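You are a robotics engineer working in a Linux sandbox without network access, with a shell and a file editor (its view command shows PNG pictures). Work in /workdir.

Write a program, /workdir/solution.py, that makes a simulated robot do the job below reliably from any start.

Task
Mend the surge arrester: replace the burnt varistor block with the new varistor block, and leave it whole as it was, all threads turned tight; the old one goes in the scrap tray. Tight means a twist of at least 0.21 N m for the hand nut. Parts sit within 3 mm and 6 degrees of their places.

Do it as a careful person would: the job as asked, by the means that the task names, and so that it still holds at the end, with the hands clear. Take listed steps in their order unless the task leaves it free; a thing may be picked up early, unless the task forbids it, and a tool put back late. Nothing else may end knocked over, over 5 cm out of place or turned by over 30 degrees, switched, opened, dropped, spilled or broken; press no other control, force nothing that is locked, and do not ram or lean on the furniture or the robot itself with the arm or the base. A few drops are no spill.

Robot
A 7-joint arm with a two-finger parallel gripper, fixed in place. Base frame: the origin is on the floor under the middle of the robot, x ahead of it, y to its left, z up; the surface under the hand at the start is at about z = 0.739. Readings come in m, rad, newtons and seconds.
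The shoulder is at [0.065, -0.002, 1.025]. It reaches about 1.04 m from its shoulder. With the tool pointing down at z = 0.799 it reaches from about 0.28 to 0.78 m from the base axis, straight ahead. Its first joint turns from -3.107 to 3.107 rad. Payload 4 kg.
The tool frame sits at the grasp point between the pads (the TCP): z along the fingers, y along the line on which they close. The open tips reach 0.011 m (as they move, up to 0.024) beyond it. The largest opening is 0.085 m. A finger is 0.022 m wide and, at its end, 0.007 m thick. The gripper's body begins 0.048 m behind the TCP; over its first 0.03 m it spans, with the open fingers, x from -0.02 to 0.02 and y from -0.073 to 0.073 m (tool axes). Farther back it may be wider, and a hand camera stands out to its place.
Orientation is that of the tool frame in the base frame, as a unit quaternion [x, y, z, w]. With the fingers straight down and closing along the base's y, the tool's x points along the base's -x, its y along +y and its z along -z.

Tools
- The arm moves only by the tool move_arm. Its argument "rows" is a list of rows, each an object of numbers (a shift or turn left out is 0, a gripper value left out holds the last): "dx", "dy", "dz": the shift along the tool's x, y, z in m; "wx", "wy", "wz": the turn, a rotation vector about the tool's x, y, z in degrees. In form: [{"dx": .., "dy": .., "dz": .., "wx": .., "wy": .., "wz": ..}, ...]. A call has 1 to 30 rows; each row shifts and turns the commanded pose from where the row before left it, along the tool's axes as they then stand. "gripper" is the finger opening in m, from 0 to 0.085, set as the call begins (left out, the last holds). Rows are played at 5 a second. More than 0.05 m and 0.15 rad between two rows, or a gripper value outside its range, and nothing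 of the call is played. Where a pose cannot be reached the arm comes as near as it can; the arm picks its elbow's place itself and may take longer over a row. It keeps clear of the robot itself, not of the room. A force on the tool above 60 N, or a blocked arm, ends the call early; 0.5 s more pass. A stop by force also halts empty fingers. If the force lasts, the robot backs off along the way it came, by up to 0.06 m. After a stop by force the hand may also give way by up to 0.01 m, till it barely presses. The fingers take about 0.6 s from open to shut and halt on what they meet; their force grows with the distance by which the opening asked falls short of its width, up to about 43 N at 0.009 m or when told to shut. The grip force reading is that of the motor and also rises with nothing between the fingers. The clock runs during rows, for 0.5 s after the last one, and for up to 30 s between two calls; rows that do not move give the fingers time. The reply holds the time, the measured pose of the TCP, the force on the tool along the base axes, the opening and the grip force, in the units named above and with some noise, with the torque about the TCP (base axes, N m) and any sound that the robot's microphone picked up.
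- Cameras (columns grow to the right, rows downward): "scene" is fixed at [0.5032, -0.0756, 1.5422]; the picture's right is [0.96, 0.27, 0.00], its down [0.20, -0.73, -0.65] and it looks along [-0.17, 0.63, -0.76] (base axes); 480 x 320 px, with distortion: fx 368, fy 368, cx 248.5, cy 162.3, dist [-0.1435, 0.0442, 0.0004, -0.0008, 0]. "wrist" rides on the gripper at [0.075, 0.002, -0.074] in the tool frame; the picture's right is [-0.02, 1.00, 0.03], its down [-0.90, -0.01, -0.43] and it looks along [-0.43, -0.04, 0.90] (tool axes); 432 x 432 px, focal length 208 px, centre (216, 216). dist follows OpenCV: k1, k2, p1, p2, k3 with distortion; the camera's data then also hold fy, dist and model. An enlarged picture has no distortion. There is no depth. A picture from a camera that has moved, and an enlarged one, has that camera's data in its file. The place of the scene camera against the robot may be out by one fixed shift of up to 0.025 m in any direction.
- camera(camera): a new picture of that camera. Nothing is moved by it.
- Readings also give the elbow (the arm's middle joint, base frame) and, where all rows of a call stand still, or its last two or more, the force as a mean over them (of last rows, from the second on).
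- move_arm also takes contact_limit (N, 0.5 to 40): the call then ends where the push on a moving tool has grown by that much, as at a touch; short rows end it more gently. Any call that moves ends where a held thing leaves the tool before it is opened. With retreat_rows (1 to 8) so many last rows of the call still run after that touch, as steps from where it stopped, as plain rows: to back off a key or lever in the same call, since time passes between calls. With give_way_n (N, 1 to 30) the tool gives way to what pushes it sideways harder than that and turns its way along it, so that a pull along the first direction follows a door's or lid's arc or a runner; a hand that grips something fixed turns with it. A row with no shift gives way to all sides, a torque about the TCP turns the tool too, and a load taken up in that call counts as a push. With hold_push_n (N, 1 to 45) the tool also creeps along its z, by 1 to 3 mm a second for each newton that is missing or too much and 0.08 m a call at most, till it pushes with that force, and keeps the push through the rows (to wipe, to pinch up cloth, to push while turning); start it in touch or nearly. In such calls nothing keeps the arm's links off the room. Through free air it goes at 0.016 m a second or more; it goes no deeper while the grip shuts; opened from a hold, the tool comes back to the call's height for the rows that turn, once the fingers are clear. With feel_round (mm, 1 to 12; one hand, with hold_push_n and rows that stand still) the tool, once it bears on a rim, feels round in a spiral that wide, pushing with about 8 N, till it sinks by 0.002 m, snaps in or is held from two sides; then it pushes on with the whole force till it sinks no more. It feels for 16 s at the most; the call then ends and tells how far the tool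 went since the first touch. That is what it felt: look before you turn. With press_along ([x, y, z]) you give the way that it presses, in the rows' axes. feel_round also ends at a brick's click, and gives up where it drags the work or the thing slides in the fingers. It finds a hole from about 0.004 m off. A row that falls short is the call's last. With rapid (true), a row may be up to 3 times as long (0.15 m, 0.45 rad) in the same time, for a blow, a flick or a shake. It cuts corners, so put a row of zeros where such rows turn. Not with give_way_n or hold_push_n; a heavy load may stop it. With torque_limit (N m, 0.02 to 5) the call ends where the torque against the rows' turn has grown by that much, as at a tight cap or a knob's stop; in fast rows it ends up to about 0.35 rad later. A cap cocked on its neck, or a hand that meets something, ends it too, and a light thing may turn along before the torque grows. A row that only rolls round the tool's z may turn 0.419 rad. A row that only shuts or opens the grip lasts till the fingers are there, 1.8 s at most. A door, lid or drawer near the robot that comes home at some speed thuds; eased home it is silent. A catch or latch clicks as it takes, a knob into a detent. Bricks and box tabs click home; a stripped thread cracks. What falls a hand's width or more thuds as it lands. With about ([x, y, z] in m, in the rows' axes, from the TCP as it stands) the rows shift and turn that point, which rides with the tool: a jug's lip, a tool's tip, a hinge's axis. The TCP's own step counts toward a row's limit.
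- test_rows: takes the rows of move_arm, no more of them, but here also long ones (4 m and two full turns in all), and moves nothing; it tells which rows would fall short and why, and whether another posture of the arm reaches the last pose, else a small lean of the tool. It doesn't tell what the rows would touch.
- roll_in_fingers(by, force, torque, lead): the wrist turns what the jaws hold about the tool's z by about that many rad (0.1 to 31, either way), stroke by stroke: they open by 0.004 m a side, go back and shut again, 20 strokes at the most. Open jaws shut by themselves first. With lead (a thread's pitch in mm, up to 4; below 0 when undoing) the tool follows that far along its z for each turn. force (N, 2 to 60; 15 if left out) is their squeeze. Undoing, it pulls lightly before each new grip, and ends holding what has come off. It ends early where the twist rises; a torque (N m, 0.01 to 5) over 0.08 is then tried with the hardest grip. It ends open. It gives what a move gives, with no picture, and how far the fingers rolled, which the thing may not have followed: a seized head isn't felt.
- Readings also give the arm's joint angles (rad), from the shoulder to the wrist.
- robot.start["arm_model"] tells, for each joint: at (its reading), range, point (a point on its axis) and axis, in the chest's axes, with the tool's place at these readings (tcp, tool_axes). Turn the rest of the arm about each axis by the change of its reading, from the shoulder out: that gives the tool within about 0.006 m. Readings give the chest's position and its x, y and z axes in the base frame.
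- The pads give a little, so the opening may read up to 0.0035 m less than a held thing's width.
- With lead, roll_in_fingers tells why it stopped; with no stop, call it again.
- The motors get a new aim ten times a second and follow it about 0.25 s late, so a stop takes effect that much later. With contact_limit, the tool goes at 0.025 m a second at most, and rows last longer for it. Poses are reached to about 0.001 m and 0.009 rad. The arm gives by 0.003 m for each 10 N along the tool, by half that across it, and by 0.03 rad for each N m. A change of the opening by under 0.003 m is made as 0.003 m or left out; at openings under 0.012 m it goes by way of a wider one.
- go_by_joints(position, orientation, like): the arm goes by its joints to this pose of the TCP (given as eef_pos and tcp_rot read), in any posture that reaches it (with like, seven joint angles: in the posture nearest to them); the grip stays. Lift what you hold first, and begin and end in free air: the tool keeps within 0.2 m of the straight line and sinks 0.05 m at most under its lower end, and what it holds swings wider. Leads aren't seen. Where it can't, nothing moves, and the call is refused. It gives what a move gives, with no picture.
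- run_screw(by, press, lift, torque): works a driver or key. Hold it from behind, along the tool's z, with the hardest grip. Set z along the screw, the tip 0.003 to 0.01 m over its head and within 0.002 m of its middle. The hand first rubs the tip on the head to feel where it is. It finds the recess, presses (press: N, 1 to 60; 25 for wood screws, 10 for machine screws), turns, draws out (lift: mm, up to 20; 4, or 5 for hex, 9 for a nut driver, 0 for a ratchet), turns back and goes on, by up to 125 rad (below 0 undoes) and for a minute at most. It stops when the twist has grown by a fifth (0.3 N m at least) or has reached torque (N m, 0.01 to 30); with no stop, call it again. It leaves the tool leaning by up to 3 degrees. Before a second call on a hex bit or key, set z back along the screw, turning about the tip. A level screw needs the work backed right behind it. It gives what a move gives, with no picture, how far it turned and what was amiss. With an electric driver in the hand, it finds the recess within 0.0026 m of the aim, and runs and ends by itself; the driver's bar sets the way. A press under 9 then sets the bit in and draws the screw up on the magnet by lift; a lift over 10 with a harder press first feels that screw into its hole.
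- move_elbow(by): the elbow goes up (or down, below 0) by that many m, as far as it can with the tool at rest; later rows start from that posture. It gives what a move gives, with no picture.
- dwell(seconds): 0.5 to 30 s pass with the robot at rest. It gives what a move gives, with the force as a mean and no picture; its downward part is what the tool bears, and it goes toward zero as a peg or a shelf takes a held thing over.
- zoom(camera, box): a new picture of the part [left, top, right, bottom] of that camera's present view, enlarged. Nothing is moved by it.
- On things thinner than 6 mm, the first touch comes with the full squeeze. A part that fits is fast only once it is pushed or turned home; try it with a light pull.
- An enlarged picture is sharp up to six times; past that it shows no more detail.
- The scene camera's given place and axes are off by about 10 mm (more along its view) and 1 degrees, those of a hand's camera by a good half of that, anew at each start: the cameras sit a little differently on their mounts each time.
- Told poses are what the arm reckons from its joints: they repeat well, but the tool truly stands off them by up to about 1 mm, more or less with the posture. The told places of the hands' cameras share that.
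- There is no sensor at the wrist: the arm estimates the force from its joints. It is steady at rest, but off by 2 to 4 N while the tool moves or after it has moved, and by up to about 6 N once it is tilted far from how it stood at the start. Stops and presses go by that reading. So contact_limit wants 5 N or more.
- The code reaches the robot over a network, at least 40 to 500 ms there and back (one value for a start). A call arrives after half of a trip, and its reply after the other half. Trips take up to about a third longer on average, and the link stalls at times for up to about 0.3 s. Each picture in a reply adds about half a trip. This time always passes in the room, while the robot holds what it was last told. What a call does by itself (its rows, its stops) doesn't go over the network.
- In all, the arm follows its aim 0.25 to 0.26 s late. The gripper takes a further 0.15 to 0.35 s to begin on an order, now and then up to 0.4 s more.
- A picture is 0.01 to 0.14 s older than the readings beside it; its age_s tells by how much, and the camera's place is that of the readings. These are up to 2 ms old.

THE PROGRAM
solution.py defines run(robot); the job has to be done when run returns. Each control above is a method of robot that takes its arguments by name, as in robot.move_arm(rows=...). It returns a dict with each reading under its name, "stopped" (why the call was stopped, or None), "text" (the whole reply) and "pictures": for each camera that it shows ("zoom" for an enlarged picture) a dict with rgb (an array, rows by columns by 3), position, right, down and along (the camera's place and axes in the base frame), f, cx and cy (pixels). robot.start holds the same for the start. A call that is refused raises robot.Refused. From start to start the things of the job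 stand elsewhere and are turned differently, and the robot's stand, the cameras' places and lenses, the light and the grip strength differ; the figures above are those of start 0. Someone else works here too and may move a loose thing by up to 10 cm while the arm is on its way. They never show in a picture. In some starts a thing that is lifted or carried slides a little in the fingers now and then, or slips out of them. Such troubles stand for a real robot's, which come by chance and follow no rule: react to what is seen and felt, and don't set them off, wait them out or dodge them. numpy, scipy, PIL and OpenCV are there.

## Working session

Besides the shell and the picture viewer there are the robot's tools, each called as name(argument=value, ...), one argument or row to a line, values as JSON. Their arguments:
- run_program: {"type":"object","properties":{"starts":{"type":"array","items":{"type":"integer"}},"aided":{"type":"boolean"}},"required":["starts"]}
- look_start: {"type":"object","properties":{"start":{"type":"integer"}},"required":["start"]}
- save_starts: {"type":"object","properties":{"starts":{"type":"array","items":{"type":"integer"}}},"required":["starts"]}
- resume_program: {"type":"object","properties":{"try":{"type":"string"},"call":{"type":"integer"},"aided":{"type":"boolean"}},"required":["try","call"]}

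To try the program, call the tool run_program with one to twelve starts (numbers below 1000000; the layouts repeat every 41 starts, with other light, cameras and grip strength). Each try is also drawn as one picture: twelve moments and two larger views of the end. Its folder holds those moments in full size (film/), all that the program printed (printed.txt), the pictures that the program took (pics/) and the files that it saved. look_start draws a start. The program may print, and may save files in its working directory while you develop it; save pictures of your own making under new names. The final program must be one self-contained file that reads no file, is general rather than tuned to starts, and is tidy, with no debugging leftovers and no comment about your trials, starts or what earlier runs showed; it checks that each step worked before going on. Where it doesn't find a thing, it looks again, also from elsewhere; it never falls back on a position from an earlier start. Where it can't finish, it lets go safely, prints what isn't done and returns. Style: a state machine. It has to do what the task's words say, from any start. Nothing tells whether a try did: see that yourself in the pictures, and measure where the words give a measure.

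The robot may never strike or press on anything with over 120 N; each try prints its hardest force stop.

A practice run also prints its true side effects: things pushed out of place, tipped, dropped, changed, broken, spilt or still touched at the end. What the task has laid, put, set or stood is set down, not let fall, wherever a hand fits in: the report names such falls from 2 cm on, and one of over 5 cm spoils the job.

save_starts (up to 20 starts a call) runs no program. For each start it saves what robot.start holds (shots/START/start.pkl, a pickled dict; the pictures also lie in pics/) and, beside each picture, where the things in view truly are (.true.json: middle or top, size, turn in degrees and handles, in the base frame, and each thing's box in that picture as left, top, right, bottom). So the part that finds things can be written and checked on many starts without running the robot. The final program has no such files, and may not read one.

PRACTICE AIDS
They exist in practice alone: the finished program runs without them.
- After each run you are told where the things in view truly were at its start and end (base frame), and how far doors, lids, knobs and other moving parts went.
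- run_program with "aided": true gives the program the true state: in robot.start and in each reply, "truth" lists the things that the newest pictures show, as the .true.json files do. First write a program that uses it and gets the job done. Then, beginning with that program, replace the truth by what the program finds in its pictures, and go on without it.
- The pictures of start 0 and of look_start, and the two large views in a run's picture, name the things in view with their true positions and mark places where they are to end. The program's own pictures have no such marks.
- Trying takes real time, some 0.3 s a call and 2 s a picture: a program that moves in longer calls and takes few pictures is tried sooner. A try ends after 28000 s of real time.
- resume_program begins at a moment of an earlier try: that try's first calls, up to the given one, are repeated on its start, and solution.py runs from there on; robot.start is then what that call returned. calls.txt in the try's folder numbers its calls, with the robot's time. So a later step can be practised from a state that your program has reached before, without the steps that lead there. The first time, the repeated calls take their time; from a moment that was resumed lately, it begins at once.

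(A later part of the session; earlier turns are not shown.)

```bash
cd /workdir && sed -n 1,520p solution.py
```

```text
"""Mend the surge arrester: take it apart, swap the burnt varistor block, build it up again.

Lengths are in m and angles in rad, in the robot's base frame, unless a comment says otherwise.
"""
from collections import Counter
from contextlib import suppress
from dataclasses import dataclass, field
from enum import Enum, auto
from functools import cached_property
from itertools import product

import cv2
import numpy as np
from scipy import ndimage
from scipy.optimize import least_squares
from scipy.spatial import Delaunay
from scipy.spatial.distance import cdist
from scipy.spatial.transform import Rotation

MM = 0.001
UP = np.array([0.0, 0.0, 1.0])
LEVEL = 1 - UP


class GiveUp(Exception):
    """The job cannot be finished."""


class Slipped(Exception):
    """The part is not in the fingers any more."""


class Hindered(Exception):
    """A move through free air ended early."""


def unit(v):
    return v / np.linalg.norm(v, axis=-1, keepdims=True)


def length(v):
    return np.linalg.norm(v, axis=-1)


def angle_between(a, b):
    return np.arctan2(length(np.cross(a, b)), a @ b)


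def heading(angle):
    return np.array([np.cos(angle), np.sin(angle), 0.0])


def at_height(point, z):
    return np.array([point[0], point[1], z])


def wrap(angle):
    return (angle + np.pi) % (2 * np.pi) - np.pi


def frame_about(axis, toward):
    """Axes (as columns) with z along axis and x as near to toward as can be."""
    y = unit(np.cross(axis, toward + 1e-9))
    return np.column_stack([np.cross(y, axis), y, axis])


def circle(radius, z, count):
    angles = np.linspace(0, 2 * np.pi, count, endpoint=False)
    return np.column_stack([radius * np.cos(angles), radius * np.sin(angles), np.full(count, z)])


@dataclass
class Pose:
    """Where a round part is: its middle, and its axis from foot to top."""
    centre: np.ndarray
    axis: np.ndarray = field(default_factory=UP.copy)

    @property
    def lean(self):
        return np.arccos(np.clip(self.axis[2], -1, 1))


# ---------------------------------------------------------------- the parts

class Shape:
    """A bored, turned part. Its wall and its rims are (radius, height over the foot) in mm."""

    def __init__(self, wall, bore, rims, scale, width=None):
        wall, rims = np.array(wall) * scale * MM, np.array(rims) * scale * MM
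        self.scale, self.height, self.radius, self.bore = scale, wall[-1, 1], wall[:, 0].max(), bore * scale * MM
        self.width = width * scale * MM if width else 2 * self.radius
        self.span = max(self.radius, self.height / 2)
        self.wall, self.rims = wall - [0, self.height / 2], rims - [0, self.height / 2]

    def radius_at(self, z):
        return np.interp(z, self.wall[:, 1], self.wall[:, 0])

    def in_sight(self, points, eye):
        """Which points the part itself does not hide from the eye (all in the part's frame)."""
        steps = np.geomspace(0.6 * MM, 2.5 * self.span, 30)
        path = points[:, None] + unit(eye - points)[:, None] * steps[:, None]
        r, z = length(path[..., :2]), path[..., 2]
        skin = 0.15 * MM
        solid = (abs(z) < self.height / 2 - skin) & (r > self.bore + skin) & (r < self.radius_at(z) - skin)
        return ~solid.any(1)

    def outline(self, pose, eye):
        """Points (from the part's middle) on the edges that the eye sees, and tangents as long as each one counts."""
        frame = frame_about(pose.axis, eye - pose.centre)
        eye = (eye - pose.centre) @ frame
        points = [circle(r, z, 40) for r, z in self.rims]
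        tangents = [np.cross(UP, unit(p * [1, 1, 0])) for p in points]
        z = np.arange(-self.height / 2 + MM, self.height / 2 - MM, 1.5 * MM)
        r = self.radius_at(z)
        slope = (self.radius_at(z + 0.1 * MM) - r) / (0.1 * MM)
        cos = (r + slope * (eye[2] - z)) / eye[0]
        z, r, slope, cos = (v[abs(cos) < 1] for v in (z, r, slope, cos))
        for sin in (np.sqrt(1 - cos ** 2), -np.sqrt(1 - cos ** 2)):
            points.append(np.column_stack([r * cos, r * sin, z]))
            tangents.append(unit(np.cross(np.column_stack([cos, sin, -slope]), eye - points[-1])))
        points, tangents = np.vstack(points), np.vstack(tangents)
        seen = self.in_sight(points, eye)
        apparent = unit(points[seen] - eye) * length(eye)
        crowding = np.exp(-(cdist(apparent, apparent) / (3 * MM)) ** 2).sum(1, keepdims=True)
        return points[seen] @ frame.T, tangents[seen] @ frame.T / crowding

    def rest_height(self, lean):
        """The height of the middle over a floor on which the part bears at this lean."""
        return (self.wall @ [np.sin(lean), -np.cos(lean)]).max()

    def hull(self, pose):
        points = np.vstack([circle(r, z, 8) for r, z in self.wall])
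        return pose.centre + points @ frame_about(pose.axis, heading(1.0)).T


def washer(radius, height, chamfer, scale):
    wall = [(radius - chamfer, 0), (radius, chamfer), (radius, height - chamfer), (radius - chamfer, height)]
    return Shape(wall, 4.6, [*wall, (5.35, 0), (5.35, height)], scale)


# Tints (see View.tints) less that of the table.
STEEL, GREEN, BRASS = (0.15, 0.01, 0.0), (-0.33, -0.33, 0.14), (-0.4, 0.22, 0.75)
BROWN, BLACK = (-0.7, 0.36, 0.1), (-1.0, 0.04, 0.02)


@dataclass(eq=False)
class Part:
    name: str
    shape: Shape
    paint: list             # (radius, height) in mm of circles just under its skin, each with its tint
    grip_depth: float       # mm from its top down to the fingertips when it stands
    two_way: bool = True    # whether either end may be its top
    seat: Pose = None       # where it belongs on the rod
    pose: Pose = None       # where it was last seen, None while it is held
    misses: list = field(default_factory=list)      # where the hand came for it in vain

    @property
    def gap(self):
        """How far it is over its seat."""
        return self.pose.centre[2] - self.seat.centre[2]

    def skin(self, pose, eye):
        """Points (from the part's middle) that face the eye, and the tints that they should have."""
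        shape, frame = self.shape, frame_about(pose.axis, eye - pose.centre)
        points = np.vstack([circle(r, z, 12) for r, z, _ in self.paint]) * shape.scale * MM - UP * shape.height / 2
        seen = shape.in_sight(points, (eye - pose.centre) @ frame)
        return points[seen] @ frame.T, np.repeat([tint for *_, tint in self.paint], 12, axis=0)[seen]

    def resting_axes(self):
        ends = [UP, *map(heading, np.arange(0, np.pi, np.pi / 10))]
        return ends if self.two_way else ends + [-end for end in ends]


def make_block(name, scale, face=STEEL, side=GREEN):
    paint = [(10, 0.3, face), (10, 22.4, face), (14.85, 6, side), (14.85, 17, side)]
    return Part(name, washer(15.2, 22.7, 0.65, scale), paint, 19.5)


def make_disc(scale):
    paint = [(10, 0.3, BRASS), (10, 11.1, BRASS), (14.85, 5.7, BRASS)]
    return Part("pressure disc", washer(15.2, 11.4, 0.75, scale), paint, 9.8)


def make_housing(scale):
    crests = (14, 30.5, 47)
    ribs = [(r, z + up) for z in crests for r, up in ((21.2, -2.1), (27.5, -2), (27.5, 0.5), (21.2, 9))]
    wall = [(21.2, 0), *ribs, (21.2, 78.7), (20.6, 79.3)]
    rims = [(20.6, 79.3), (16.6, 79), (21, 0), (16.6, 0), *((27.5, z) for z in crests)]
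    paint = [(18.6, 79, BROWN), (18.6, 0.3, BROWN), (20.9, 68, BROWN), *((24.5, z + 4, BROWN) for z in crests)]
    return Part("porcelain housing", Shape(wall, 16.6, rims, scale, width=42.4), paint, 19, two_way=False)


def make_plate(scale):
    paint = [(14, 0.3, STEEL), (14, 11.1, STEEL), (23.25, 5.7, STEEL)]
    return Part("end plate", washer(23.6, 11.4, 1.2, scale), paint, 9.8)


def make_nut(scale):
    wall = [(7.5, 0), (7.5, 4), (13, 4.1), (13.6, 5), (13.6, 15.7), (12.25, 17.2)]
    rims = [(5.68, 17.3), (4.05, 17.3), (12.25, 17.2), (13.6, 15.7), (13.6, 4.5), (7.5, 0), (4.05, 0)]
    paint = [(9, 16.9, BLACK), (13.3, 10, BLACK), (10.5, 4.35, BLACK),
             (4.9, 16.9, BRASS), (7.2, 2, BRASS), (6.5, 0.3, BRASS)]
    return Part("hand nut", Shape(wall, 4.05, rims, scale), paint, 14.5, two_way=False)


# ---------------------------------------------------------------- pictures

class View:
    """A picture together with the camera that took it."""

    def __init__(self, picture):
        self.rgb = np.asarray(picture["rgb"], np.float32)
        self.position = np.array(picture["position"], float)
        self.axes = np.column_stack([picture["right"], picture["down"], picture["along"]])
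        self.focal = np.array([picture["f"], picture.get("fy", picture["f"])])
        self.centre = np.array([picture["cx"], picture["cy"]]) - 0.5
        self.dist = picture.get("dist")
        self.hidden = np.zeros(self.rgb.shape[:2], np.float32)
        self._edges = {}

    def correct(self, shift, turn):
        self.position = self.position + shift
        self.axes = self.axes @ Rotation.from_rotvec(turn).as_matrix()

    def project(self, points):
        local = (points - self.position) @ self.axes
        flat = local[..., :2] / np.maximum(local[..., 2:], 1e-3)
        if self.dist is not None:
            r2 = np.minimum((flat ** 2).sum(-1, keepdims=True), 1.2)
            flat = flat * (1 + self.dist[0] * r2 + self.dist[1] * r2 ** 2)
        return flat * self.focal + self.centre

    def rays(self, pixels):
        flat = (pixels - self.centre) / self.focal
        return np.concatenate([flat, np.ones_like(flat[..., :1])], -1) @ self.axes.T

    def on_plane(self, pixels, z):
        rays = self.rays(pixels)
        return self.position + rays * (z - self.position[2]) / rays[..., 2:]

    def pixel_size(self, point):
        return (point - self.position) @ self.axes[:, 2] / self.focal[0]

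    def sample(self, image, points, outside=0.0):
        """Values of an image of this view's size where the points appear."""
        pixels = np.clip(self.project(points), -9, 9999).reshape(-1, 2).astype(np.float32)
        rows = np.resize(pixels, (len(pixels) // 1024 + 1, 1024, 2))
        values = cv2.remap(image, rows, None, cv2.INTER_LINEAR, borderValue=(outside,) * 4)
        values = values.reshape(-1, *image.shape[2:])[:len(pixels)]
        return values.reshape(*points.shape[:-1], *image.shape[2:])

    def hide(self, points):
        """Mark what lies behind the convex body that the points span."""
        points = points[(points - self.position) @ self.axes[:, 2] > 5 * MM]
        if len(points):
            cv2.fillConvexPoly(self.hidden, cv2.convexHull(self.project(points).astype(np.int32)), 1.0)

    def shows(self, points):
        return self.sample(self.hidden, points, outside=1.0) < 0.01

    @cached_property
    def tints(self):
        """Each pixel's brightness, red over green, and green over blue, as logarithms."""
        red, green, blue = np.log(cv2.GaussianBlur(self.rgb, (0, 0), 0.7) + 8).transpose(2, 0, 1)
        return np.dstack([(red + green + blue) / 3, red - green, green - blue])

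    def edges(self, blur):
        """Thin edges as (cos, sin) of twice their normal's angle, spread over blur pixels."""
        if not self._edges:
            self._edges[0] = thin_edges(self.rgb)
        blur = max(1.0, round(blur, 1))
        if blur not in self._edges:
            spread = cv2.GaussianBlur(self._edges[0], (0, 0), blur) * float(2.5 * blur)
            self._edges[blur] = spread / np.sqrt(0.6 + 0.4 * (spread ** 2).sum(2, keepdims=True))
        return self._edges[blur]


def thin_edges(rgb):
    smooth = cv2.GaussianBlur(rgb, (0, 0), 1.3)
    gx, gy = cv2.Sobel(smooth, -1, 1, 0), cv2.Sobel(smooth, -1, 0, 1)
    doubled = np.dstack([(gx * gx - gy * gy).sum(2), 2 * (gx * gy).sum(2)])
    power = length(doubled) + 1e-6
    angle = 0.5 * np.arctan2(doubled[..., 1], doubled[..., 0])
    across = np.dstack([np.cos(angle), np.sin(angle)])
    grid = np.dstack(np.indices(power.shape)[::-1]).astype(np.float32)
    ridge = np.ones(power.shape, bool)
    for side in (grid + across, grid - across):
        ridge &= power >= cv2.remap(power, side, None, cv2.INTER_LINEAR)
    grain = 8 * np.percentile(power, 30) + 30
    weight = ridge * np.clip(np.log(power / grain) / 4, 0, 1)
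    return (doubled * (weight / power)[..., None]).astype(np.float32)


def edge_support(view, points, tangents, blur):
    """How well the picture's edges run along the points: near 1 on an edge, near 0 elsewhere."""
    middle = points.reshape(-1, *tangents.shape).mean(0)
    du, dv = unit(view.project(middle + tangents * 1e-4) - view.project(middle) + 1e-9).T
    normals = np.column_stack([dv * dv - du * du, -2 * du * dv])
    return np.average((view.sample(view.edges(blur), points) * normals).sum(-1), axis=-1, weights=length(tangents))


def fit_pose(shape, view, guess, shifts, turns=()):
    """Move the shape from the guess until its edges lie on those of the view.

    Each shift (a vector) and turn (a rotation vector) is one freedom, as long as the doubt about it.
    Returns the pose and the share of its edges that the view bears out.
    """
    freedoms = np.array([[*s, 0, 0, 0] for s in shifts] + [[0, 0, 0, *t] for t in turns], float)
    sweeps = length(freedoms[:, :3]) + length(freedoms[:, 3:]) * shape.span
    random = np.random.default_rng(0)

    def moved(amounts):
        step = amounts @ freedoms
        return Pose(guess.centre + step[:3], Rotation.from_rotvec(step[3:]).apply(guess.axis))

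    best, spread = np.zeros(len(freedoms)), np.eye(len(freedoms))
    for blur, count in ((0.9 * MM, 250), (0.6 * MM, 100), (0.35 * MM, 50), (0.2 * MM, 50)):
        points, tangents = shape.outline(moved(best), view.position)
        points = Rotation.from_rotvec(-best @ freedoms[:, 3:]).apply(points)
        spread = spread + np.diag(np.minimum(1.5 * blur / sweeps, 0.5) ** 2)
        for _ in range(5):
            trials = random.multivariate_normal(best, spread, count * len(freedoms))
            trials[0] = best
            steps = trials @ freedoms
            placed = points @ Rotation.from_rotvec(-steps[:, 3:]).as_matrix() + guess.centre + steps[:, None, :3]
            scores = edge_support(view, placed, tangents, blur / view.pixel_size(guess.centre))
            order = np.argsort(0.004 * (trials ** 2).sum(1) - scores)
            best, score = trials[order[0]], scores[order[0]]
            elite = trials[order[:20]] - best
            spread = 0.1 * spread + 0.7 * elite.T @ elite / len(elite)
    return moved(best), score


def fit_freely(shape, view, guess, turn=0.12):
    return fit_pose(shape, view, guess, np.eye(3) * 3 * MM, frame_about(guess.axis, heading(1.0)).T[:2] * turn)


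# ---------------------------------------------------------------- the hand camera's true place

def level_grid(centre, half, step):
    """Points of a level square round the centre, rows along x and columns along y."""
    offsets = np.arange(-half, half + step / 2, step)
    x, y = np.meshgrid(offsets, offsets, indexing="ij")
    return centre + np.dstack([x, y, 0 * x])


def find_brass_ring(view, guess, doubt):
    """Pixels round the bright ring on the dark hand nut, which is within doubt of the guess."""
    red = cv2.GaussianBlur(view.rgb[..., 0], (0, 0), 1.0)
    places = level_grid(guess, doubt, 0.5 * MM).reshape(-1, 1, 3)
    best = (0, None, None)
    for size in (0.85, 0.95, 1.05, 1.17, 1.3):
        ring = view.sample(red, places + circle(5 * MM * size, 0, 16))
        knob = view.sample(red, places + np.vstack([circle(r * MM * size, 0, 12) for r in (7, 10.5)]), 255)
        contrast = np.percentile(ring, 25, axis=1) / (np.percentile(knob, 85, axis=1) + 5)
        if contrast.max() > best[0]:
            best = (contrast.max(), places[contrast.argmax(), 0], 5.7 * MM * size)
    contrast, centre, radius = best
    if contrast < 1.1:
        return None
    outward = circle(1, 0, 36)
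    for _ in range(3):
        radii = radius + np.linspace(-0.9, 0.9, 31) * MM
        profile = view.sample(red, centre + outward[:, None] * radii[:, None])
        fall = np.maximum(-np.gradient(profile, axis=1), 0.01) ** 4
        found = (fall * radii).sum(1) / fall.sum(1)
        rim = centre + outward * found[:, None]
        centre, radius = 2 * rim.mean(0) - centre, found.mean()
    return view.project(rim)


def calibrate(sightings, height):
    """Solve for the camera's error from sightings (tool axes, view, ring pixels) of the brass ring.

    Returns the camera's shift (tool axes) and turn (its own axes), the ring's middle, and the misfit.
    """
    _, first_view, first_pixels = sightings[0]
    expected = np.r_[np.zeros(6), first_view.on_plane(first_pixels, height).mean(0), 6 * MM]
    doubts = np.r_[np.repeat([0.006, 0.012, 0.02], 3), 0.5 * MM]

    def misfits(errors):
        shift, turn, centre, radius = np.split(expected + errors * doubts, [3, 6, 9])
        gaps = []
        for tool, view, pixels in sightings:
            eye = view.position + tool @ shift
            rays = Rotation.from_rotvec(view.axes @ turn).apply(view.rays(pixels))
            gaps.append(length(eye + rays * (centre[2] - eye[2]) / rays[:, 2:] - centre) - radius)
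        return np.concatenate(gaps)

    solved = least_squares(lambda errors: np.r_[misfits(errors) / (0.7 * MM), errors], np.zeros(10), loss="soft_l1")
    shift, turn, centre, _ = np.split(expected + solved.x * doubts, [3, 6, 9])
    return shift, turn, centre, misfits(solved.x).std()


def measure_plate(views, ring):
    """The parts' size against the nominal one, and the middle of the end plate under the brass ring."""
    def support(scale):
        plate, pose = make_plate(scale).shape, Pose(ring - UP * 23.2 * MM * scale)
        places = pose.centre + UP * np.arange(-3, 1, 0.1)[:, None] * MM
        scores = 0
        for view in views:
            points, tangents = plate.outline(pose, view.position)
            scores = scores + edge_support(view, places[:, None] + points, tangents, 0.25 * MM / view.pixel_size(ring))
        return scores.max() / len(views), scale, places[scores.argmax()]

    return max(map(support, np.arange(0.85, 1.22, 0.0025)), key=lambda found: found[0])


# ---------------------------------------------------------------- finding things

TILE = 0.028


def find_arrester(view, centre, half):
    """The foot of the closed arrester in a level square: a brown body on a white flange on a dark base."""
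    places = level_grid(centre, half, 4 * MM).reshape(-1, 3)
    toward = np.arctan2(*(view.position - places).T[1::-1])

    def arc(radius, z, span):
        angles = toward[:, None] + np.linspace(-span, span, 9)
        offsets = np.dstack([radius * np.cos(angles), radius * np.sin(angles), np.full_like(angles, z)])
        return np.sort(view.sample(view.tints, places[:, None] + offsets * MM), axis=1).T

    table, base, flange, body = arc(90, 0, 1.9), arc(46, 7, 1.9), arc(32, 14, 1.6), arc(23, 70, 0.8)
    cues = [flange[0, 2] - base[0, 5], 1.5 * (table[0, 4] - base[0, 5]),
            flange[0, 2] - body[0, 5], 3 * (body[1, 2] - flange[1, 4])]
    scores = np.prod(np.clip(cues, 0, 1.2), axis=0) ** 0.25 * view.shows(places)
    return places[scores.argmax()] if scores.max() > 0.45 else None


def alike(tints, wanted):
    """From 1 where the tints are the wanted one, light and shade allowed for, down to 0."""
    leeway = [0.45, 0.1, 0.1] + abs(wanted) * [0, 0.3, 0.3]
    return np.exp(-0.5 * (((tints - wanted) / leeway) ** 2).sum(-1))


def is_plain(view, points):
    """Which points lie on an even patch of the picture."""
    pixel = view.pixel_size(points.reshape(-1, 3).mean(0))
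    tints = cv2.GaussianBlur(view.tints, (0, 0), 1.2 * MM / pixel)
    slope = length(np.dstack(np.gradient(tints, axis=(0, 1)))) * float(MM / pixel)
    return view.sample(slope, points, outside=1.0) < 0.012


def find_bare_table(view, grid, cell):
    """The cells of the grid in wide, even stretches that have the colour found round its middle."""
    plain, tints = is_plain(view, grid) & view.shows(grid), view.sample(view.tints, grid)
    patches, count = ndimage.label(ndimage.distance_transform_edt(plain, cell) > 0.02)
    central = (patches > 0) & (length(grid - grid.mean((0, 1))) < 0.25)
    bare = np.zeros_like(plain)
    for patch in (patches == number for number in range(1, count + 1)):
        if patch.sum() * cell ** 2 > 0.01 and (patch & central).any():
            bare |= patch & (alike(np.median(tints[patch], 0), np.median(tints[central], 0)) > 0.6)
    return plain & (ndimage.distance_transform_edt(~bare, cell) < 0.022)


@dataclass
class Rectangle:
    """A level rectangle: its middle, the heading of its first side, and its half sides."""
    centre: np.ndarray
    yaw: float
    half: np.ndarray

    @property
    def axes(self):
        return np.column_stack([heading(self.yaw), heading(self.yaw + np.pi / 2)])

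    def local(self, points):
        return (points - self.centre) @ self.axes

    def outside(self, points):
        """How far the points are outside, seen from above; below zero for those inside."""
        return (abs(self.local(points)) - self.half).max(-1)


def find_leaflet(view, is_bare, foot):
    """The ground under the leaflet that leans back behind the arrester; its first side points away."""
    along, back = np.arange(-0.45, 0.45, 5 * MM), np.arange(0.06, 0.24, 2 * MM)
    best = (40, None, None, None)
    for yaw in azimuth(foot) + np.arange(-0.8, 0.8, 0.01):
        away = heading(yaw)
        lines = foot + back[:, None, None] * away + along[:, None] * heading(yaw + np.pi / 2)
        shadow, paper = (view.sample(view.tints, lines + side * away)[..., 0] for side in (-3 * MM, 3 * MM))
        step = np.clip((paper - shadow) / 0.15, -1, 1) * ~is_bare(lines + 0.03 * away)
        votes = (step * (0.5 + 0.5 * is_bare(lines - 0.03 * away))).sum(1)
        if votes.max() > best[0]:
            best = (votes.max(), yaw, lines[votes.argmax()], step[votes.argmax()])
    _, yaw, line, step = best
    if line is None:
        return None
    gathered = np.cumsum(np.where(view.shows(line), np.maximum(step, 0), 0.36) - 0.35)
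    last = (gathered - np.minimum.accumulate(gathered)).argmax()
    ends = line[[gathered[:last + 1].argmin(), last]]
    return Rectangle(ends.mean(0) + 0.1 * heading(yaw), yaw, np.array([0.1, length(ends[1] - ends[0]) / 2]))


def find_tray(view, grid, cell, table_tint):
    """The red tray: where the picture is red both at the height of its foot and of its rim."""
    red = np.minimum(*(view.sample(view.tints, grid + UP * z)[..., 1] for z in (0, 0.028))) - table_tint[1] > 0.45
    red = ndimage.binary_opening(ndimage.binary_fill_holes(red), iterations=round(0.01 / cell))
    outlines, _ = cv2.findContours(red.T.astype(np.uint8, order="C"), cv2.RETR_EXTERNAL, cv2.CHAIN_APPROX_SIMPLE)
    for outline in sorted(outlines, key=cv2.contourArea, reverse=True):
        middle, sides, angle = cv2.minAreaRect(outline)
        half = np.array(sides) * cell / 2
        if 0.04 < half.min() and 0.058 < half.max() < 0.11:
            return Rectangle(grid[0, 0] + np.r_[middle, 0] * cell, np.radians(angle), half)
    return None


def likeness(part, view, table_tint, pose, shifts=np.zeros((1, 3)), blur=0.5 * MM):
    """For each shift of the pose, how much the view looks like the part there, by outline and colour."""
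    middles = pose.centre + shifts[:, None]
    points, tangents = part.shape.outline(pose, view.position)
    skin, tints = part.skin(pose, view.position)
    edges = edge_support(view, middles + points, tangents, blur / view.pixel_size(pose.centre))
    seen = view.sample(view.tints, middles + skin) - table_tint
    mirrors_tray = seen[..., 1] > 0.45 + np.maximum(tints[:, 1], 0)
    return edges * np.where(mirrors_tray, 0.3, alike(seen, tints)).mean(-1)
```

```bash
cd /workdir && sed -n 520,1020p solution.py
```

```text
def resting_poses(part, view, table_tint, tiles):
    """For each way to rest on each tile of the floor, the likeness and pose that suit best; the best first."""
    shifts, found = level_grid(np.zeros(3), TILE / 2, 2 * MM).reshape(-1, 3), []
    for tile in tiles:
        if length(view.sample(view.edges(2.0), tile + 1.6 * shifts + UP * part.shape.height / 2)).mean() < 0.03:
            continue
        for axis in part.resting_axes():
            centre = tile + UP * part.shape.rest_height(np.arccos(axis[2]))
            scores = likeness(part, view, table_tint, Pose(centre, axis), shifts, 1.3 * MM)
            found.append((scores.max(), Pose(centre + shifts[scores.argmax()], axis)))
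    return sorted(found, key=lambda entry: -entry[0])


# ---------------------------------------------------------------- the arm and its hand

SHOULDER = np.array([0.06, 0.0, 1.025])
UPPER_ARM, FOREARM, HAND = 0.4208, 0.3143, 0.3095
MAST = 2.16     # the heading, from the shoulder, of the mast on the robot's stand
WIDEST = 0.085
PAD_HALF_WIDTH = 0.011


def azimuth(points):
    return np.arctan2(points[..., 1] - SHOULDER[1], points[..., 0] - SHOULDER[0])


def fingertip(gap):
    """How far beyond the TCP the fingers end at this opening."""
    return np.sqrt(0.057 ** 2 - (gap / 2 - 0.005) ** 2) - 0.032


@dataclass(frozen=True, eq=False)
class Tool:
    """A pose of the TCP whose fingers close on a level line; they lean by tilt toward the heading yaw."""
    position: np.ndarray
    yaw: float
    tilt: float = 0.0

    @classmethod
    def at(cls, point, offset, yaw, tilt=0.0):
        """The pose that has the point at this offset in its axes."""
        return cls(point - cls(point, yaw, tilt).axes @ offset, yaw, tilt)

    @cached_property
    def axes(self):
        return Rotation.from_euler("ZY", [self.yaw, -self.tilt]).as_matrix() * [-1, 1, -1]

    @property
    def wrist(self):
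        return self.position - HAND * self.axes[:, 2] - SHOULDER

    def shifted(self, by):
        return Tool(self.position + by, self.yaw, self.tilt)

    def no_lower_than(self, z):
        return self.shifted(UP * max(0.0, z - self.position[2]))

    def within_reach(self):
        spare = np.sqrt(0.715 ** 2 - self.wrist[2] ** 2) - length(self.wrist[:2])
        return self.shifted(unit(self.wrist * LEVEL) * min(spare, 0.0))

    def unwound(self):
        """The same pose, its yaw counted so that the last joint turns to it without passing its stop."""
        middle = azimuth(self.position) - np.pi
        return Tool(self.position, middle + wrap(self.yaw - middle), self.tilt)

    def way_to(self, goal, step=0.04):
        shift, turn = goal.position - self.position, np.array([goal.yaw - self.yaw, goal.tilt - self.tilt])
        count = int(max(length(shift) / step, length(turn) / 0.12)) + 1
        return [Tool(self.position + shift * share, *(turn * share + [self.yaw, self.tilt]))
                for share in np.arange(1, count + 1) / count]

    def strain(self):
        """Near zero for a pose that is easy on the arm, infinite for one beyond it."""
        reach, out = length(self.wrist), unit(self.wrist * LEVEL)
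        if not 0.28 < reach < 0.734:
            return np.inf
        slope = np.arcsin(self.wrist[2] / reach) - np.arccos(
            (FOREARM ** 2 + reach ** 2 - UPPER_ARM ** 2) / (2 * FOREARM * reach))
        forearm = out * np.cos(slope) + UP * np.sin(slope)
        x, y, z = self.axes.T
        hinge = np.cross(forearm, z)
        twist, bend = angle_between(hinge, np.cross(UP, out)), angle_between(forearm, z)
        roll = abs(np.arctan2(hinge @ x, -hinge @ y))
        if twist > 1.8 or not 0.15 < bend < 1.9 or roll > 2.85:
            return np.inf
        beyond_ease = [(reach - 0.69) / 0.015, (twist - 1.1) / 0.5, (0.5 - bend) / 0.25, (roll - 2.3) / 0.4]
        return (np.maximum(beyond_ease, 0) ** 2).sum()


class Arm:
    """Moves the robot and keeps its latest readings."""

    def __init__(self, robot):
        self.robot = robot
        self.read(robot.start)

    def read(self, reply):
        self.position = np.array(reply["eef_pos"])
        self.axes = Rotation.from_quat(reply["tcp_rot"]).as_matrix()
        self.gap, self.joints = reply["finger_gap"], reply["joint angles"]
        about = azimuth(self.position) - np.pi + self.joints[6]
        yaw = about + wrap(np.arctan2(-self.axes[0, 1], self.axes[1, 1]) - about)
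        self.tool = Tool(self.position, yaw, np.arctan2(-self.axes[2, 0], -self.axes[2, 2]))

    def call(self, control, **arguments):
        reply = getattr(self.robot, control)(**arguments)
        self.read(reply)
        if "left the tool" in reply["text"]:
            raise Slipped
        return reply

    def follow(self, way, **options):
        """Go through the poses and come to rest. Tells whether the last one was reached."""
        rows, position, axes = [], self.position, self.axes
        for pose in [*way, way[-1]]:
            shift = (pose.position - position) @ axes
            turn = np.degrees(Rotation.from_matrix(axes.T @ pose.axes).as_rotvec())
            rows.append(dict(zip(("dx", "dy", "dz", "wx", "wy", "wz"), map(float, [*shift, *turn]))))
            position, axes = pose.position, pose.axes
        for first in range(0, len(rows), 30):
            reply = self.call("move_arm", rows=rows[first:first + 30], **options)
            if reply["stopped"] or "out of reach" in reply["text"]:
                return False
        return True

    def move(self, goal, step=0.04, **options):
        """A straight move, turning the short way."""
        goal = Tool(goal.position, self.tool.yaw + wrap(goal.yaw - self.tool.yaw), goal.tilt)
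        return self.follow(self.tool.way_to(goal, step), **options)

    def feel_down(self, goal):
        """Go to the goal or until something is touched. Returns the height that is left."""
        self.move(goal, step=4 * MM, contact_limit=7)
        return self.position[2] - goal.position[2]

    def feel_round(self):
        """Press down lightly and feel round in a spiral, till what is held sinks over what it bears on."""
        down = (-UP @ self.axes).tolist()
        self.call("move_arm", rows=[{"dx": 0.0}], hold_push_n=8, feel_round=4, press_along=down)

    def grip(self, gap):
        self.call("move_arm", rows=[{"dx": 0.0}], gripper=float(np.clip(gap, 0, WIDEST)))

    def swing(self, goal, like):
        """Go by the joints to the goal, in a posture like the given one. Tells whether there is such a way."""
        try:
            self.call("go_by_joints", position=goal.position.tolist(), like=[float(angle) for angle in like],
                      orientation=Rotation.from_matrix(goal.axes).as_quat().tolist())
        except self.robot.Refused:
            return False
        return True

    def clear_the_mast(self):
        """Come to a plain posture in front of the mast; from behind it, by stretching up and turning past it."""
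        plain, raised, upright = (0.4, 1.3, 1.4), (0.0, 0.7, 1.9), (-0.1, 0.5, 1.0)    # shoulder, elbow, wrist
        behind, before = MAST + 0.65, MAST - 0.95
        if self.joints[0] > MAST:
            stops = [(behind, raised), (behind, upright), (before, upright), (before, raised), (before, plain)]
        else:
            stops = [(min(before, azimuth(self.position)), plain)]
        self.move(Tool(at_height(SHOULDER + 0.42 * heading(stops[0][0]), self.position[2]), self.tool.yaw))
        for turn, bends in stops:
            out, up = np.array([np.sin(np.cumsum(bends)), np.cos(np.cumsum(bends))]) @ [UPPER_ARM, FOREARM, HAND]
            tool = Tool(SHOULDER + out * heading(turn) + up * UP, turn - np.pi, sum(bends) - np.pi)
            self.swing(tool, [turn, bends[0], 0, bends[1], 0, bends[2], 0])

    def swing_to(self, goal):
        """Go to a pose high in free air, ending with the elbow up if that can be done."""
        turn = azimuth(goal.position)
        like = [turn, 0.4, 0.0, 1.3, 0.0, 1.4, goal.unwound().yaw - turn + np.pi]
        if not self.swing(goal, like):
            self.clear_the_mast()
            if not self.swing(goal, like):
                self.follow(self.tool.way_to(goal.unwound()))


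class Hand:
    """The gripper's bulk, and the camera that rides on it."""

    def __init__(self, arm):
        self.arm = arm
        self.shift, self.turn = np.zeros(3), np.zeros(3)
        self.lens = View(arm.robot.camera(camera="wrist")["pictures"]["wrist"])
        self.lens.position = (self.lens.position - arm.position) @ arm.axes
        self.lens.axes = arm.axes.T @ self.lens.axes

    def correct(self, shift, turn):
        self.shift, self.turn = shift, turn
        self.lens.correct(shift, turn)

    def boxes(self, gap):
        """The hand as boxes, each with its ranges along the tool's x, y and z: first the fingers and the palm."""
        pad, tip, (x, y, z) = gap / 2 / MM, fingertip(gap) / MM, self.lens.position / MM
        finger = np.array([[(-11, 11), (pad, pad + 7.5), (tip - 38, tip)],
                           [(-14, 14), (pad, pad + 14), (tip - 40, tip - 16)],
                           [(-15, 15), (pad, pad + 30), (-48, tip - 38)]])
        rest = [[(-22, 22), (-70, 70), (-95, -46)],
                [(-38, 38), (-38, 38), (-250, -92)],
                [(-56, -30), (-20, 20), (-120, -80)],
                [(x - 15, x + 23), (y - 22, y + 22), (-135, z - 2)],
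                [(0, 85), (-47, 47), (-165, -135)],
                [(-50, 50), (-50, 50), (-360, -250)]]
        return np.concatenate([finger, finger * [[1], [-1], [1]], rest]) * MM

    def points(self, gap):
        return np.vstack([box_points(box) for box in self.boxes(gap)])

    def look(self, point, half=np.inf):
        """An enlarged picture that reaches half to each side of the point, as far as the camera sees."""
        local, size = (point - self.arm.position) @ self.arm.axes, len(self.lens.rgb)
        reach = int(np.clip(half / self.lens.pixel_size(local), size / 12, size / 2))
        u, v = (int(pixel) for pixel in np.clip(self.lens.project(local), reach, size - reach))
        box = [u - reach, v - reach, u + reach, v + reach]
        view = View(self.arm.robot.zoom(camera="wrist", box=box)["pictures"]["zoom"])
        view.correct(self.arm.axes @ self.shift, self.turn)
        for box in self.boxes(self.arm.gap)[:7]:
            view.hide(self.arm.position + box_points(box) @ self.arm.axes.T)
        return view


def box_points(ranges):
    """Points on the faces of a box."""
    ticks = [np.linspace(low, high, min(int(abs(high - low) / 0.02) * 2 + 3, 11)) for low, high in ranges]
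    points = np.stack(np.meshgrid(*ticks), -1).reshape(-1, 3)
    return points[np.isclose(points[..., None], ranges).any((1, 2))]


# ---------------------------------------------------------------- what stands on the table

class Bench:
    """A map of the table round the arrester, whose foot and scale are known."""

    CELL = 2 * MM
    LEAFLET_SLOPE = 1.45
    TRAY_FLOOR, TRAY_RIM = 0.004, 0.034

    def __init__(self, view, foot, scale):
        self.foot, self.scale = foot, scale
        self.rod_top = foot[2] + 132.5 * MM * scale
        self.grid = level_grid(foot, 0.56, self.CELL)
        self.bare = find_bare_table(view, self.grid, self.CELL)
        self.tint = np.median(view.sample(view.tints, self.grid[self.bare]), axis=0)
        self.top = Delaunay(self.grid[self.bare][::37, :2])
        self.leaflet = find_leaflet(view, self.is_bare, foot)
        self.tray = self.tray_in(view)
        self.parts = []

    def is_bare(self, points):
        cells = np.clip(np.round((points - self.grid[0, 0]) / self.CELL).astype(int), 0, len(self.grid) - 1)
        return self.bare[cells[..., 0], cells[..., 1]]

    def tray_in(self, view):
        return find_tray(view, self.grid, self.CELL, self.tint)

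    def off_axis(self, points):
        return length((points - self.foot) * LEVEL)

    def is_on_rod(self, pose):
        return self.off_axis(pose.centre) < 4 * MM

    def tiles_in(self, view, centre, half):
        """Tiles of the floor round the centre on which the view could show a loose part."""
        if self.leaflet:
            corners = np.array([(-1, -1), (-1, 1), (1, 1), (1, -1)]) * self.leaflet.half
            rise = (corners[:, :1] + self.leaflet.half[0]) * self.LEAFLET_SLOPE
            view.hide(self.leaflet.centre + corners @ self.leaflet.axes.T + UP * rise)
        tiles = level_grid(at_height(centre, self.foot[2] + 2 * MM), half, TILE).reshape(-1, 3)
        corners = tiles[:, None] + circle(TILE / 2, 0, 4)
        charted = (self.top.find_simplex(corners[..., :2]) >= 0).any(1)
        table_round = alike(view.sample(view.tints, tiles[:, None] + circle(0.05, 0, 12)), self.tint).mean(1) > 0.5
        return tiles[view.shows(corners).any(1) & (charted | table_round)]

    def posts(self):
        """The arrester's base, its rod and the parts as upright cylinders: middle, radius, top."""
        for radius, top in ((54, 7), (37, 14), (27, 29), (6, 134)):
            yield self.foot, radius * MM * self.scale, self.foot[2] + top * MM * self.scale
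        for part in self.parts:
            if part.pose:
                hull = part.shape.hull(part.pose)
                yield part.pose.centre, length((hull - part.pose.centre) * LEVEL).max(), hull[:, 2].max()

    def overlap(self, points, margin, but=None):
        """How far the points must rise to clear the table and all on it (but one pose) with a margin sideways."""
        tops = np.full(points.shape[:-1], self.foot[2])
        for centre, radius, top in self.posts():
            if not (but and centre is but.centre):
                tops[(length(points[..., :2] - centre[:2]) < radius + margin) & (tops < top)] = top
        if self.tray:
            outside = self.tray.outside(points) + 3 * MM
            tray = np.where(abs(outside) < 4 * MM + margin, self.TRAY_RIM, self.TRAY_FLOOR * (outside < 0))
            tops = np.maximum(tops, self.foot[2] + tray)
        if self.leaflet:
            behind = self.leaflet.local(points)[..., 0] + self.leaflet.half[0] + margin
            sheet = (self.leaflet.outside(points) < margin) * behind * self.LEAFLET_SLOPE
            tops = np.maximum(tops, self.foot[2] + sheet)
        return (tops - points[..., 2]).max(-1)

    def free_spot(self, part):
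        """A place near the arrester and easy to reach, with room for a part and the hand."""
        room = ndimage.distance_transform_edt(self.bare, self.CELL)
        for centre, radius, top in self.posts():
            keep_off = radius + 0.2 * (top - self.foot[2]) - 0.02
            room = np.minimum(room, length(self.grid[..., :2] - centre[:2]) - keep_off)
        awkward = np.maximum(abs(length(self.grid[..., :2] - SHOULDER[:2]) - 0.53) - 0.07, 0)
        awkward += 0.5 * np.maximum(azimuth(self.grid) - MAST + 0.5, 0)
        cost = abs(self.off_axis(self.grid) - 0.13 - part.shape.height) + 10 * np.maximum(0.08 - room, 0) + 5 * awkward
        return self.grid.reshape(-1, 3)[cost.argmin()]

    def rule_out(self, spot):
        self.bare &= length(self.grid - spot) > 0.02


# ---------------------------------------------------------------- handling one part

YAWS = np.radians(np.arange(-360, 0, 7.5))
TILTS = np.radians([0, 10, -10, 20, -20, 30, -30, 35, -40, -48, -55])
PLUMB = np.radians(4)
HOVER = 0.04
SEEN = 0.25
SEATED = 3 * MM

# Room left round the hand, spare opening of the fingers, and the cost of making do with that little.
FITS = ((0.012, 0.02, 0.0), (0.004, 0.014, 1.0), (-0.002, 0.008, 12.0))


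@dataclass
class Stance:
    """A pose in which to take or leave a part, with the fingers' opening for it."""
    tool: Tool
    gap: float
    cost: float


def overlook(point, distance=0.4, turn=-0.4):
    """A pose high over the table from which the hand's camera sees all round the point."""
    point = point + heading(azimuth(point)) * max(0.0, 0.44 - length(point[:2] - SHOULDER[:2]))
    return Tool.at(point, (-0.03, 0, distance), azimuth(point) + turn, 0.1).within_reach()


def upright_tilt(hold):
    """The tool's tilt at which a part that is held so (a pose in the tool's axes) stands upright."""
    return np.arctan2(-hold.axis[0], -hold.axis[2])


class Handler:
    """Plans and makes the hand's moves among the things on the bench."""

    def __init__(self, hand, bench):
        self.arm, self.hand, self.bench = hand.arm, hand, bench
        self.part = self.hold = None

    # -------- planning

    def stances(self, options, part):
        """Those of the options (cost, tool) that the arm can come down to without touching, the best first."""
        ranked = []
        for cost, tool in options:
            carried = self.bench.rod_top + 0.04 + part.shape.height - part.grip_depth * MM * part.shape.scale
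            cost += tool.strain() + tool.no_lower_than(carried).strain()
            turn = tool.unwound().yaw - azimuth(tool.position)
            if abs(turn + np.pi) < 3.0:
                ranked.append((cost + 0.2 * abs(turn + 1.0), tool))
        gaps = [min(part.shape.width + spare, WIDEST) for _, spare, _ in FITS]
        bulks = [self.hand.points(gap) for gap in gaps]
        tries = [(cost + FITS[fit][2], tool, fit) for cost, tool in ranked if cost < np.inf for fit in range(len(FITS))]
        for cost, tool, fit in sorted(tries, key=lambda entry: entry[0]):
            if self.bench.overlap(tool.position + bulks[fit] @ tool.axes.T, FITS[fit][0], but=part.pose) < 0:
                yield Stance(tool, gaps[fit], cost)

    @staticmethod
    def hold_of(part, tool):
        """How the part, where it is now, comes to sit between fingers that close in this pose."""
        axis = part.pose.axis @ tool.axes
        axis = unit(axis * ([0, 1, 0] if abs(axis[1]) > 0.7 else [1, 0, 1]))
        return Pose((part.pose.centre - tool.position) @ tool.axes * [1, 0, 1],
                    -axis if part.two_way and axis[2] > 0 else axis)

    def grasp_options(self, part, tilts):
        shape, pose = part.shape, part.pose
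        depth = part.grip_depth * MM * shape.scale
        yaws = (np.arctan2(pose.axis[1], pose.axis[0]) if pose.lean > PLUMB else azimuth(pose.centre)) + YAWS
        skews = {yaw: abs(pose.axis @ heading(yaw + np.pi / 2)) for yaw in yaws}
        yaws = [yaw for yaw in yaws if skews[yaw] < 0.45]
        waist = pose.centre + pose.axis * (shape.height / 2 - 0.5 * depth)
        for tilt in tilts:
            corner = 7 * MM * np.cos(tilt) + PAD_HALF_WIDTH * abs(np.sin(tilt))
            if pose.lean < 2 * PLUMB:
                rise = corner - 0.5 * depth
            else:
                rise = max(0.0, shape.hull(pose)[:, 2].min() + 2 * MM + corner - waist[2])
            for yaw, spare in product(yaws, (0, 0.15 * depth, 0.35 * depth)):
                tool = Tool.at(waist + UP * (rise + spare), (0, 0, fingertip(shape.width) - 7 * MM), yaw, tilt)
                needed = upright_tilt(self.hold_of(part, tool))
                beyond = abs(needed - np.clip(needed, TILTS.min(), TILTS.max()))
                regrips = 20 * (beyond > 0.2) + 40 * max(0.0, beyond - np.pi / 2)
                yield 4 * abs(needed) - needed + regrips + spare / MM + 40 * skews[yaw], tool

    def plan_grasp(self, part, for_rod, tilts=TILTS):
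        """The best grasp; if it is for the rod and there is any such, one in which the part goes straight on."""
        fallback, suits = None, {}
        for stance in self.stances(self.grasp_options(part, tilts), part):
            fallback = fallback or stance
            if not for_rod or stance.cost > fallback.cost + 6:
                break
            hold = self.hold_of(part, stance.tool)
            key = round(upright_tilt(hold), 1)
            if key not in suits:
                suits[key] = self.plan_seating(part, hold) is not None
            if suits[key]:
                return stance
        if fallback is None:
            raise GiveUp(f"the hand cannot get at the {part.name}")
        return fallback

    def plan_seating(self, part, hold):
        tilt = upright_tilt(hold)
        if not -PLUMB < tilt < 0.65:
            return None
        options = [(0.0, Tool.at(part.seat.centre, hold.centre, yaw, tilt)) for yaw in azimuth(self.bench.foot) + YAWS]
        stance = next(self.stances(options, part), None)
        return stance if stance and stance.cost < FITS[-1][2] + 8 else None

    def plan_release(self, spots):
        """How to leave the held part on one of the spots: upright, else lying across the arm's heading, else as is."""
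        options = []
        for (rank, spot), quarters, off in product(enumerate(spots), (0, -1, 1, 2), (0, -0.1, 0.1, -0.2, 0.2)):
            tilt = wrap(upright_tilt(self.hold) + quarters * np.pi / 2 + off)
            for turn in YAWS if TILTS.min() - 0.15 < tilt < TILTS.max() + 0.1 else ():
                pose = Pose(spot, Tool(spot, turn, tilt).axes @ self.hold.axis)
                middle = spot + UP * (self.part.shape.rest_height(pose.lean) + 3 * MM)
                cost = rank + 30 * abs(quarters) + 20 * abs(off) + 20 * pose.axis[0] ** 2
                options.append((cost, Tool.at(middle, self.hold.centre, azimuth(spot) + turn, tilt)))
        return next(self.stances(options, self.part), None)

    # -------- moving

    def clear_height(self, way):
        """The TCP's height at which the hand and what it holds pass over everything on the way."""
        bulk = self.hand.points(self.arm.gap)
        if self.part:
            bulk = np.vstack([bulk, self.part.shape.hull(self.hold)])
        points = np.array([tool.position * LEVEL + bulk @ tool.axes.T for tool in way])
        return self.bench.overlap(points, 0.025).max() + 0.015

    def travel(self, goal):
        """Up, across and down to the goal; by way of easy poses where the direct way is beyond the arm."""
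        start, goal = self.arm.tool, goal.unwound()
        easy = [Tool(at_height(SHOULDER + 0.52 * heading(azimuth(end.position)), end.position[2]), end.yaw)
                for end in (start, goal)]
        for stops in ([start, goal], [start, *easy, goal]):
            height = self.clear_height([start, *way_through(stops)])
            stops = [stop.no_lower_than(height) for stop in stops]
            if all(tool.strain() < np.inf for tool in way_through(stops)):
                break
        way = start.way_to(stops[0], 0.025) + way_through(stops) + stops[-1].way_to(goal, 0.025)
        if not self.arm.follow(way):
            raise Hindered

    def hover(self, goal):
        self.travel(goal.no_lower_than(self.clear_height([goal])))

    def rise(self):
        self.arm.move(self.arm.tool.no_lower_than(self.clear_height([self.arm.tool])), step=0.02)

    def lower(self, tool):
        """Lower the part, which should bear with the tool in this pose. Returns how far short of that it stays."""
        wanted = tool.position + tool.axes @ self.hold.centre
        if self.arm.feel_down(tool.shifted(UP * -0.005)) > 0.008:
            self.check_hold()
        return self.held_pose().centre[2] - wanted[2]

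    def close_on(self, part):
        """Grip the part. Tells whether the fingers stopped at its width."""
        self.arm.grip(part.shape.width - 0.012)
        return abs(self.arm.gap - part.shape.width + MM) < 4 * MM

    def take_over(self, part):
        self.part, self.hold = part, self.hold_of(part, self.arm.tool)
        part.pose, part.misses = None, []

    def let_go(self, gap):
        if self.part:
            self.part.pose = self.held_pose()
        self.part = self.hold = None
        self.arm.grip(gap)

    # -------- looking

    def held_pose(self):
        return Pose(self.arm.position + self.arm.axes @ self.hold.centre, self.arm.axes @ self.hold.axis)

    def look_at(self, part, pose):
        return self.hand.look(pose.centre, part.shape.span + 0.022)

    def check_hold(self):
        """See how the part sits in the fingers, in which it may have slid or turned. Tells whether it was made out."""
        shape, expected = self.part.shape, self.held_pose()
        if self.arm.gap < shape.width - 6 * MM:
            raise Slipped
```

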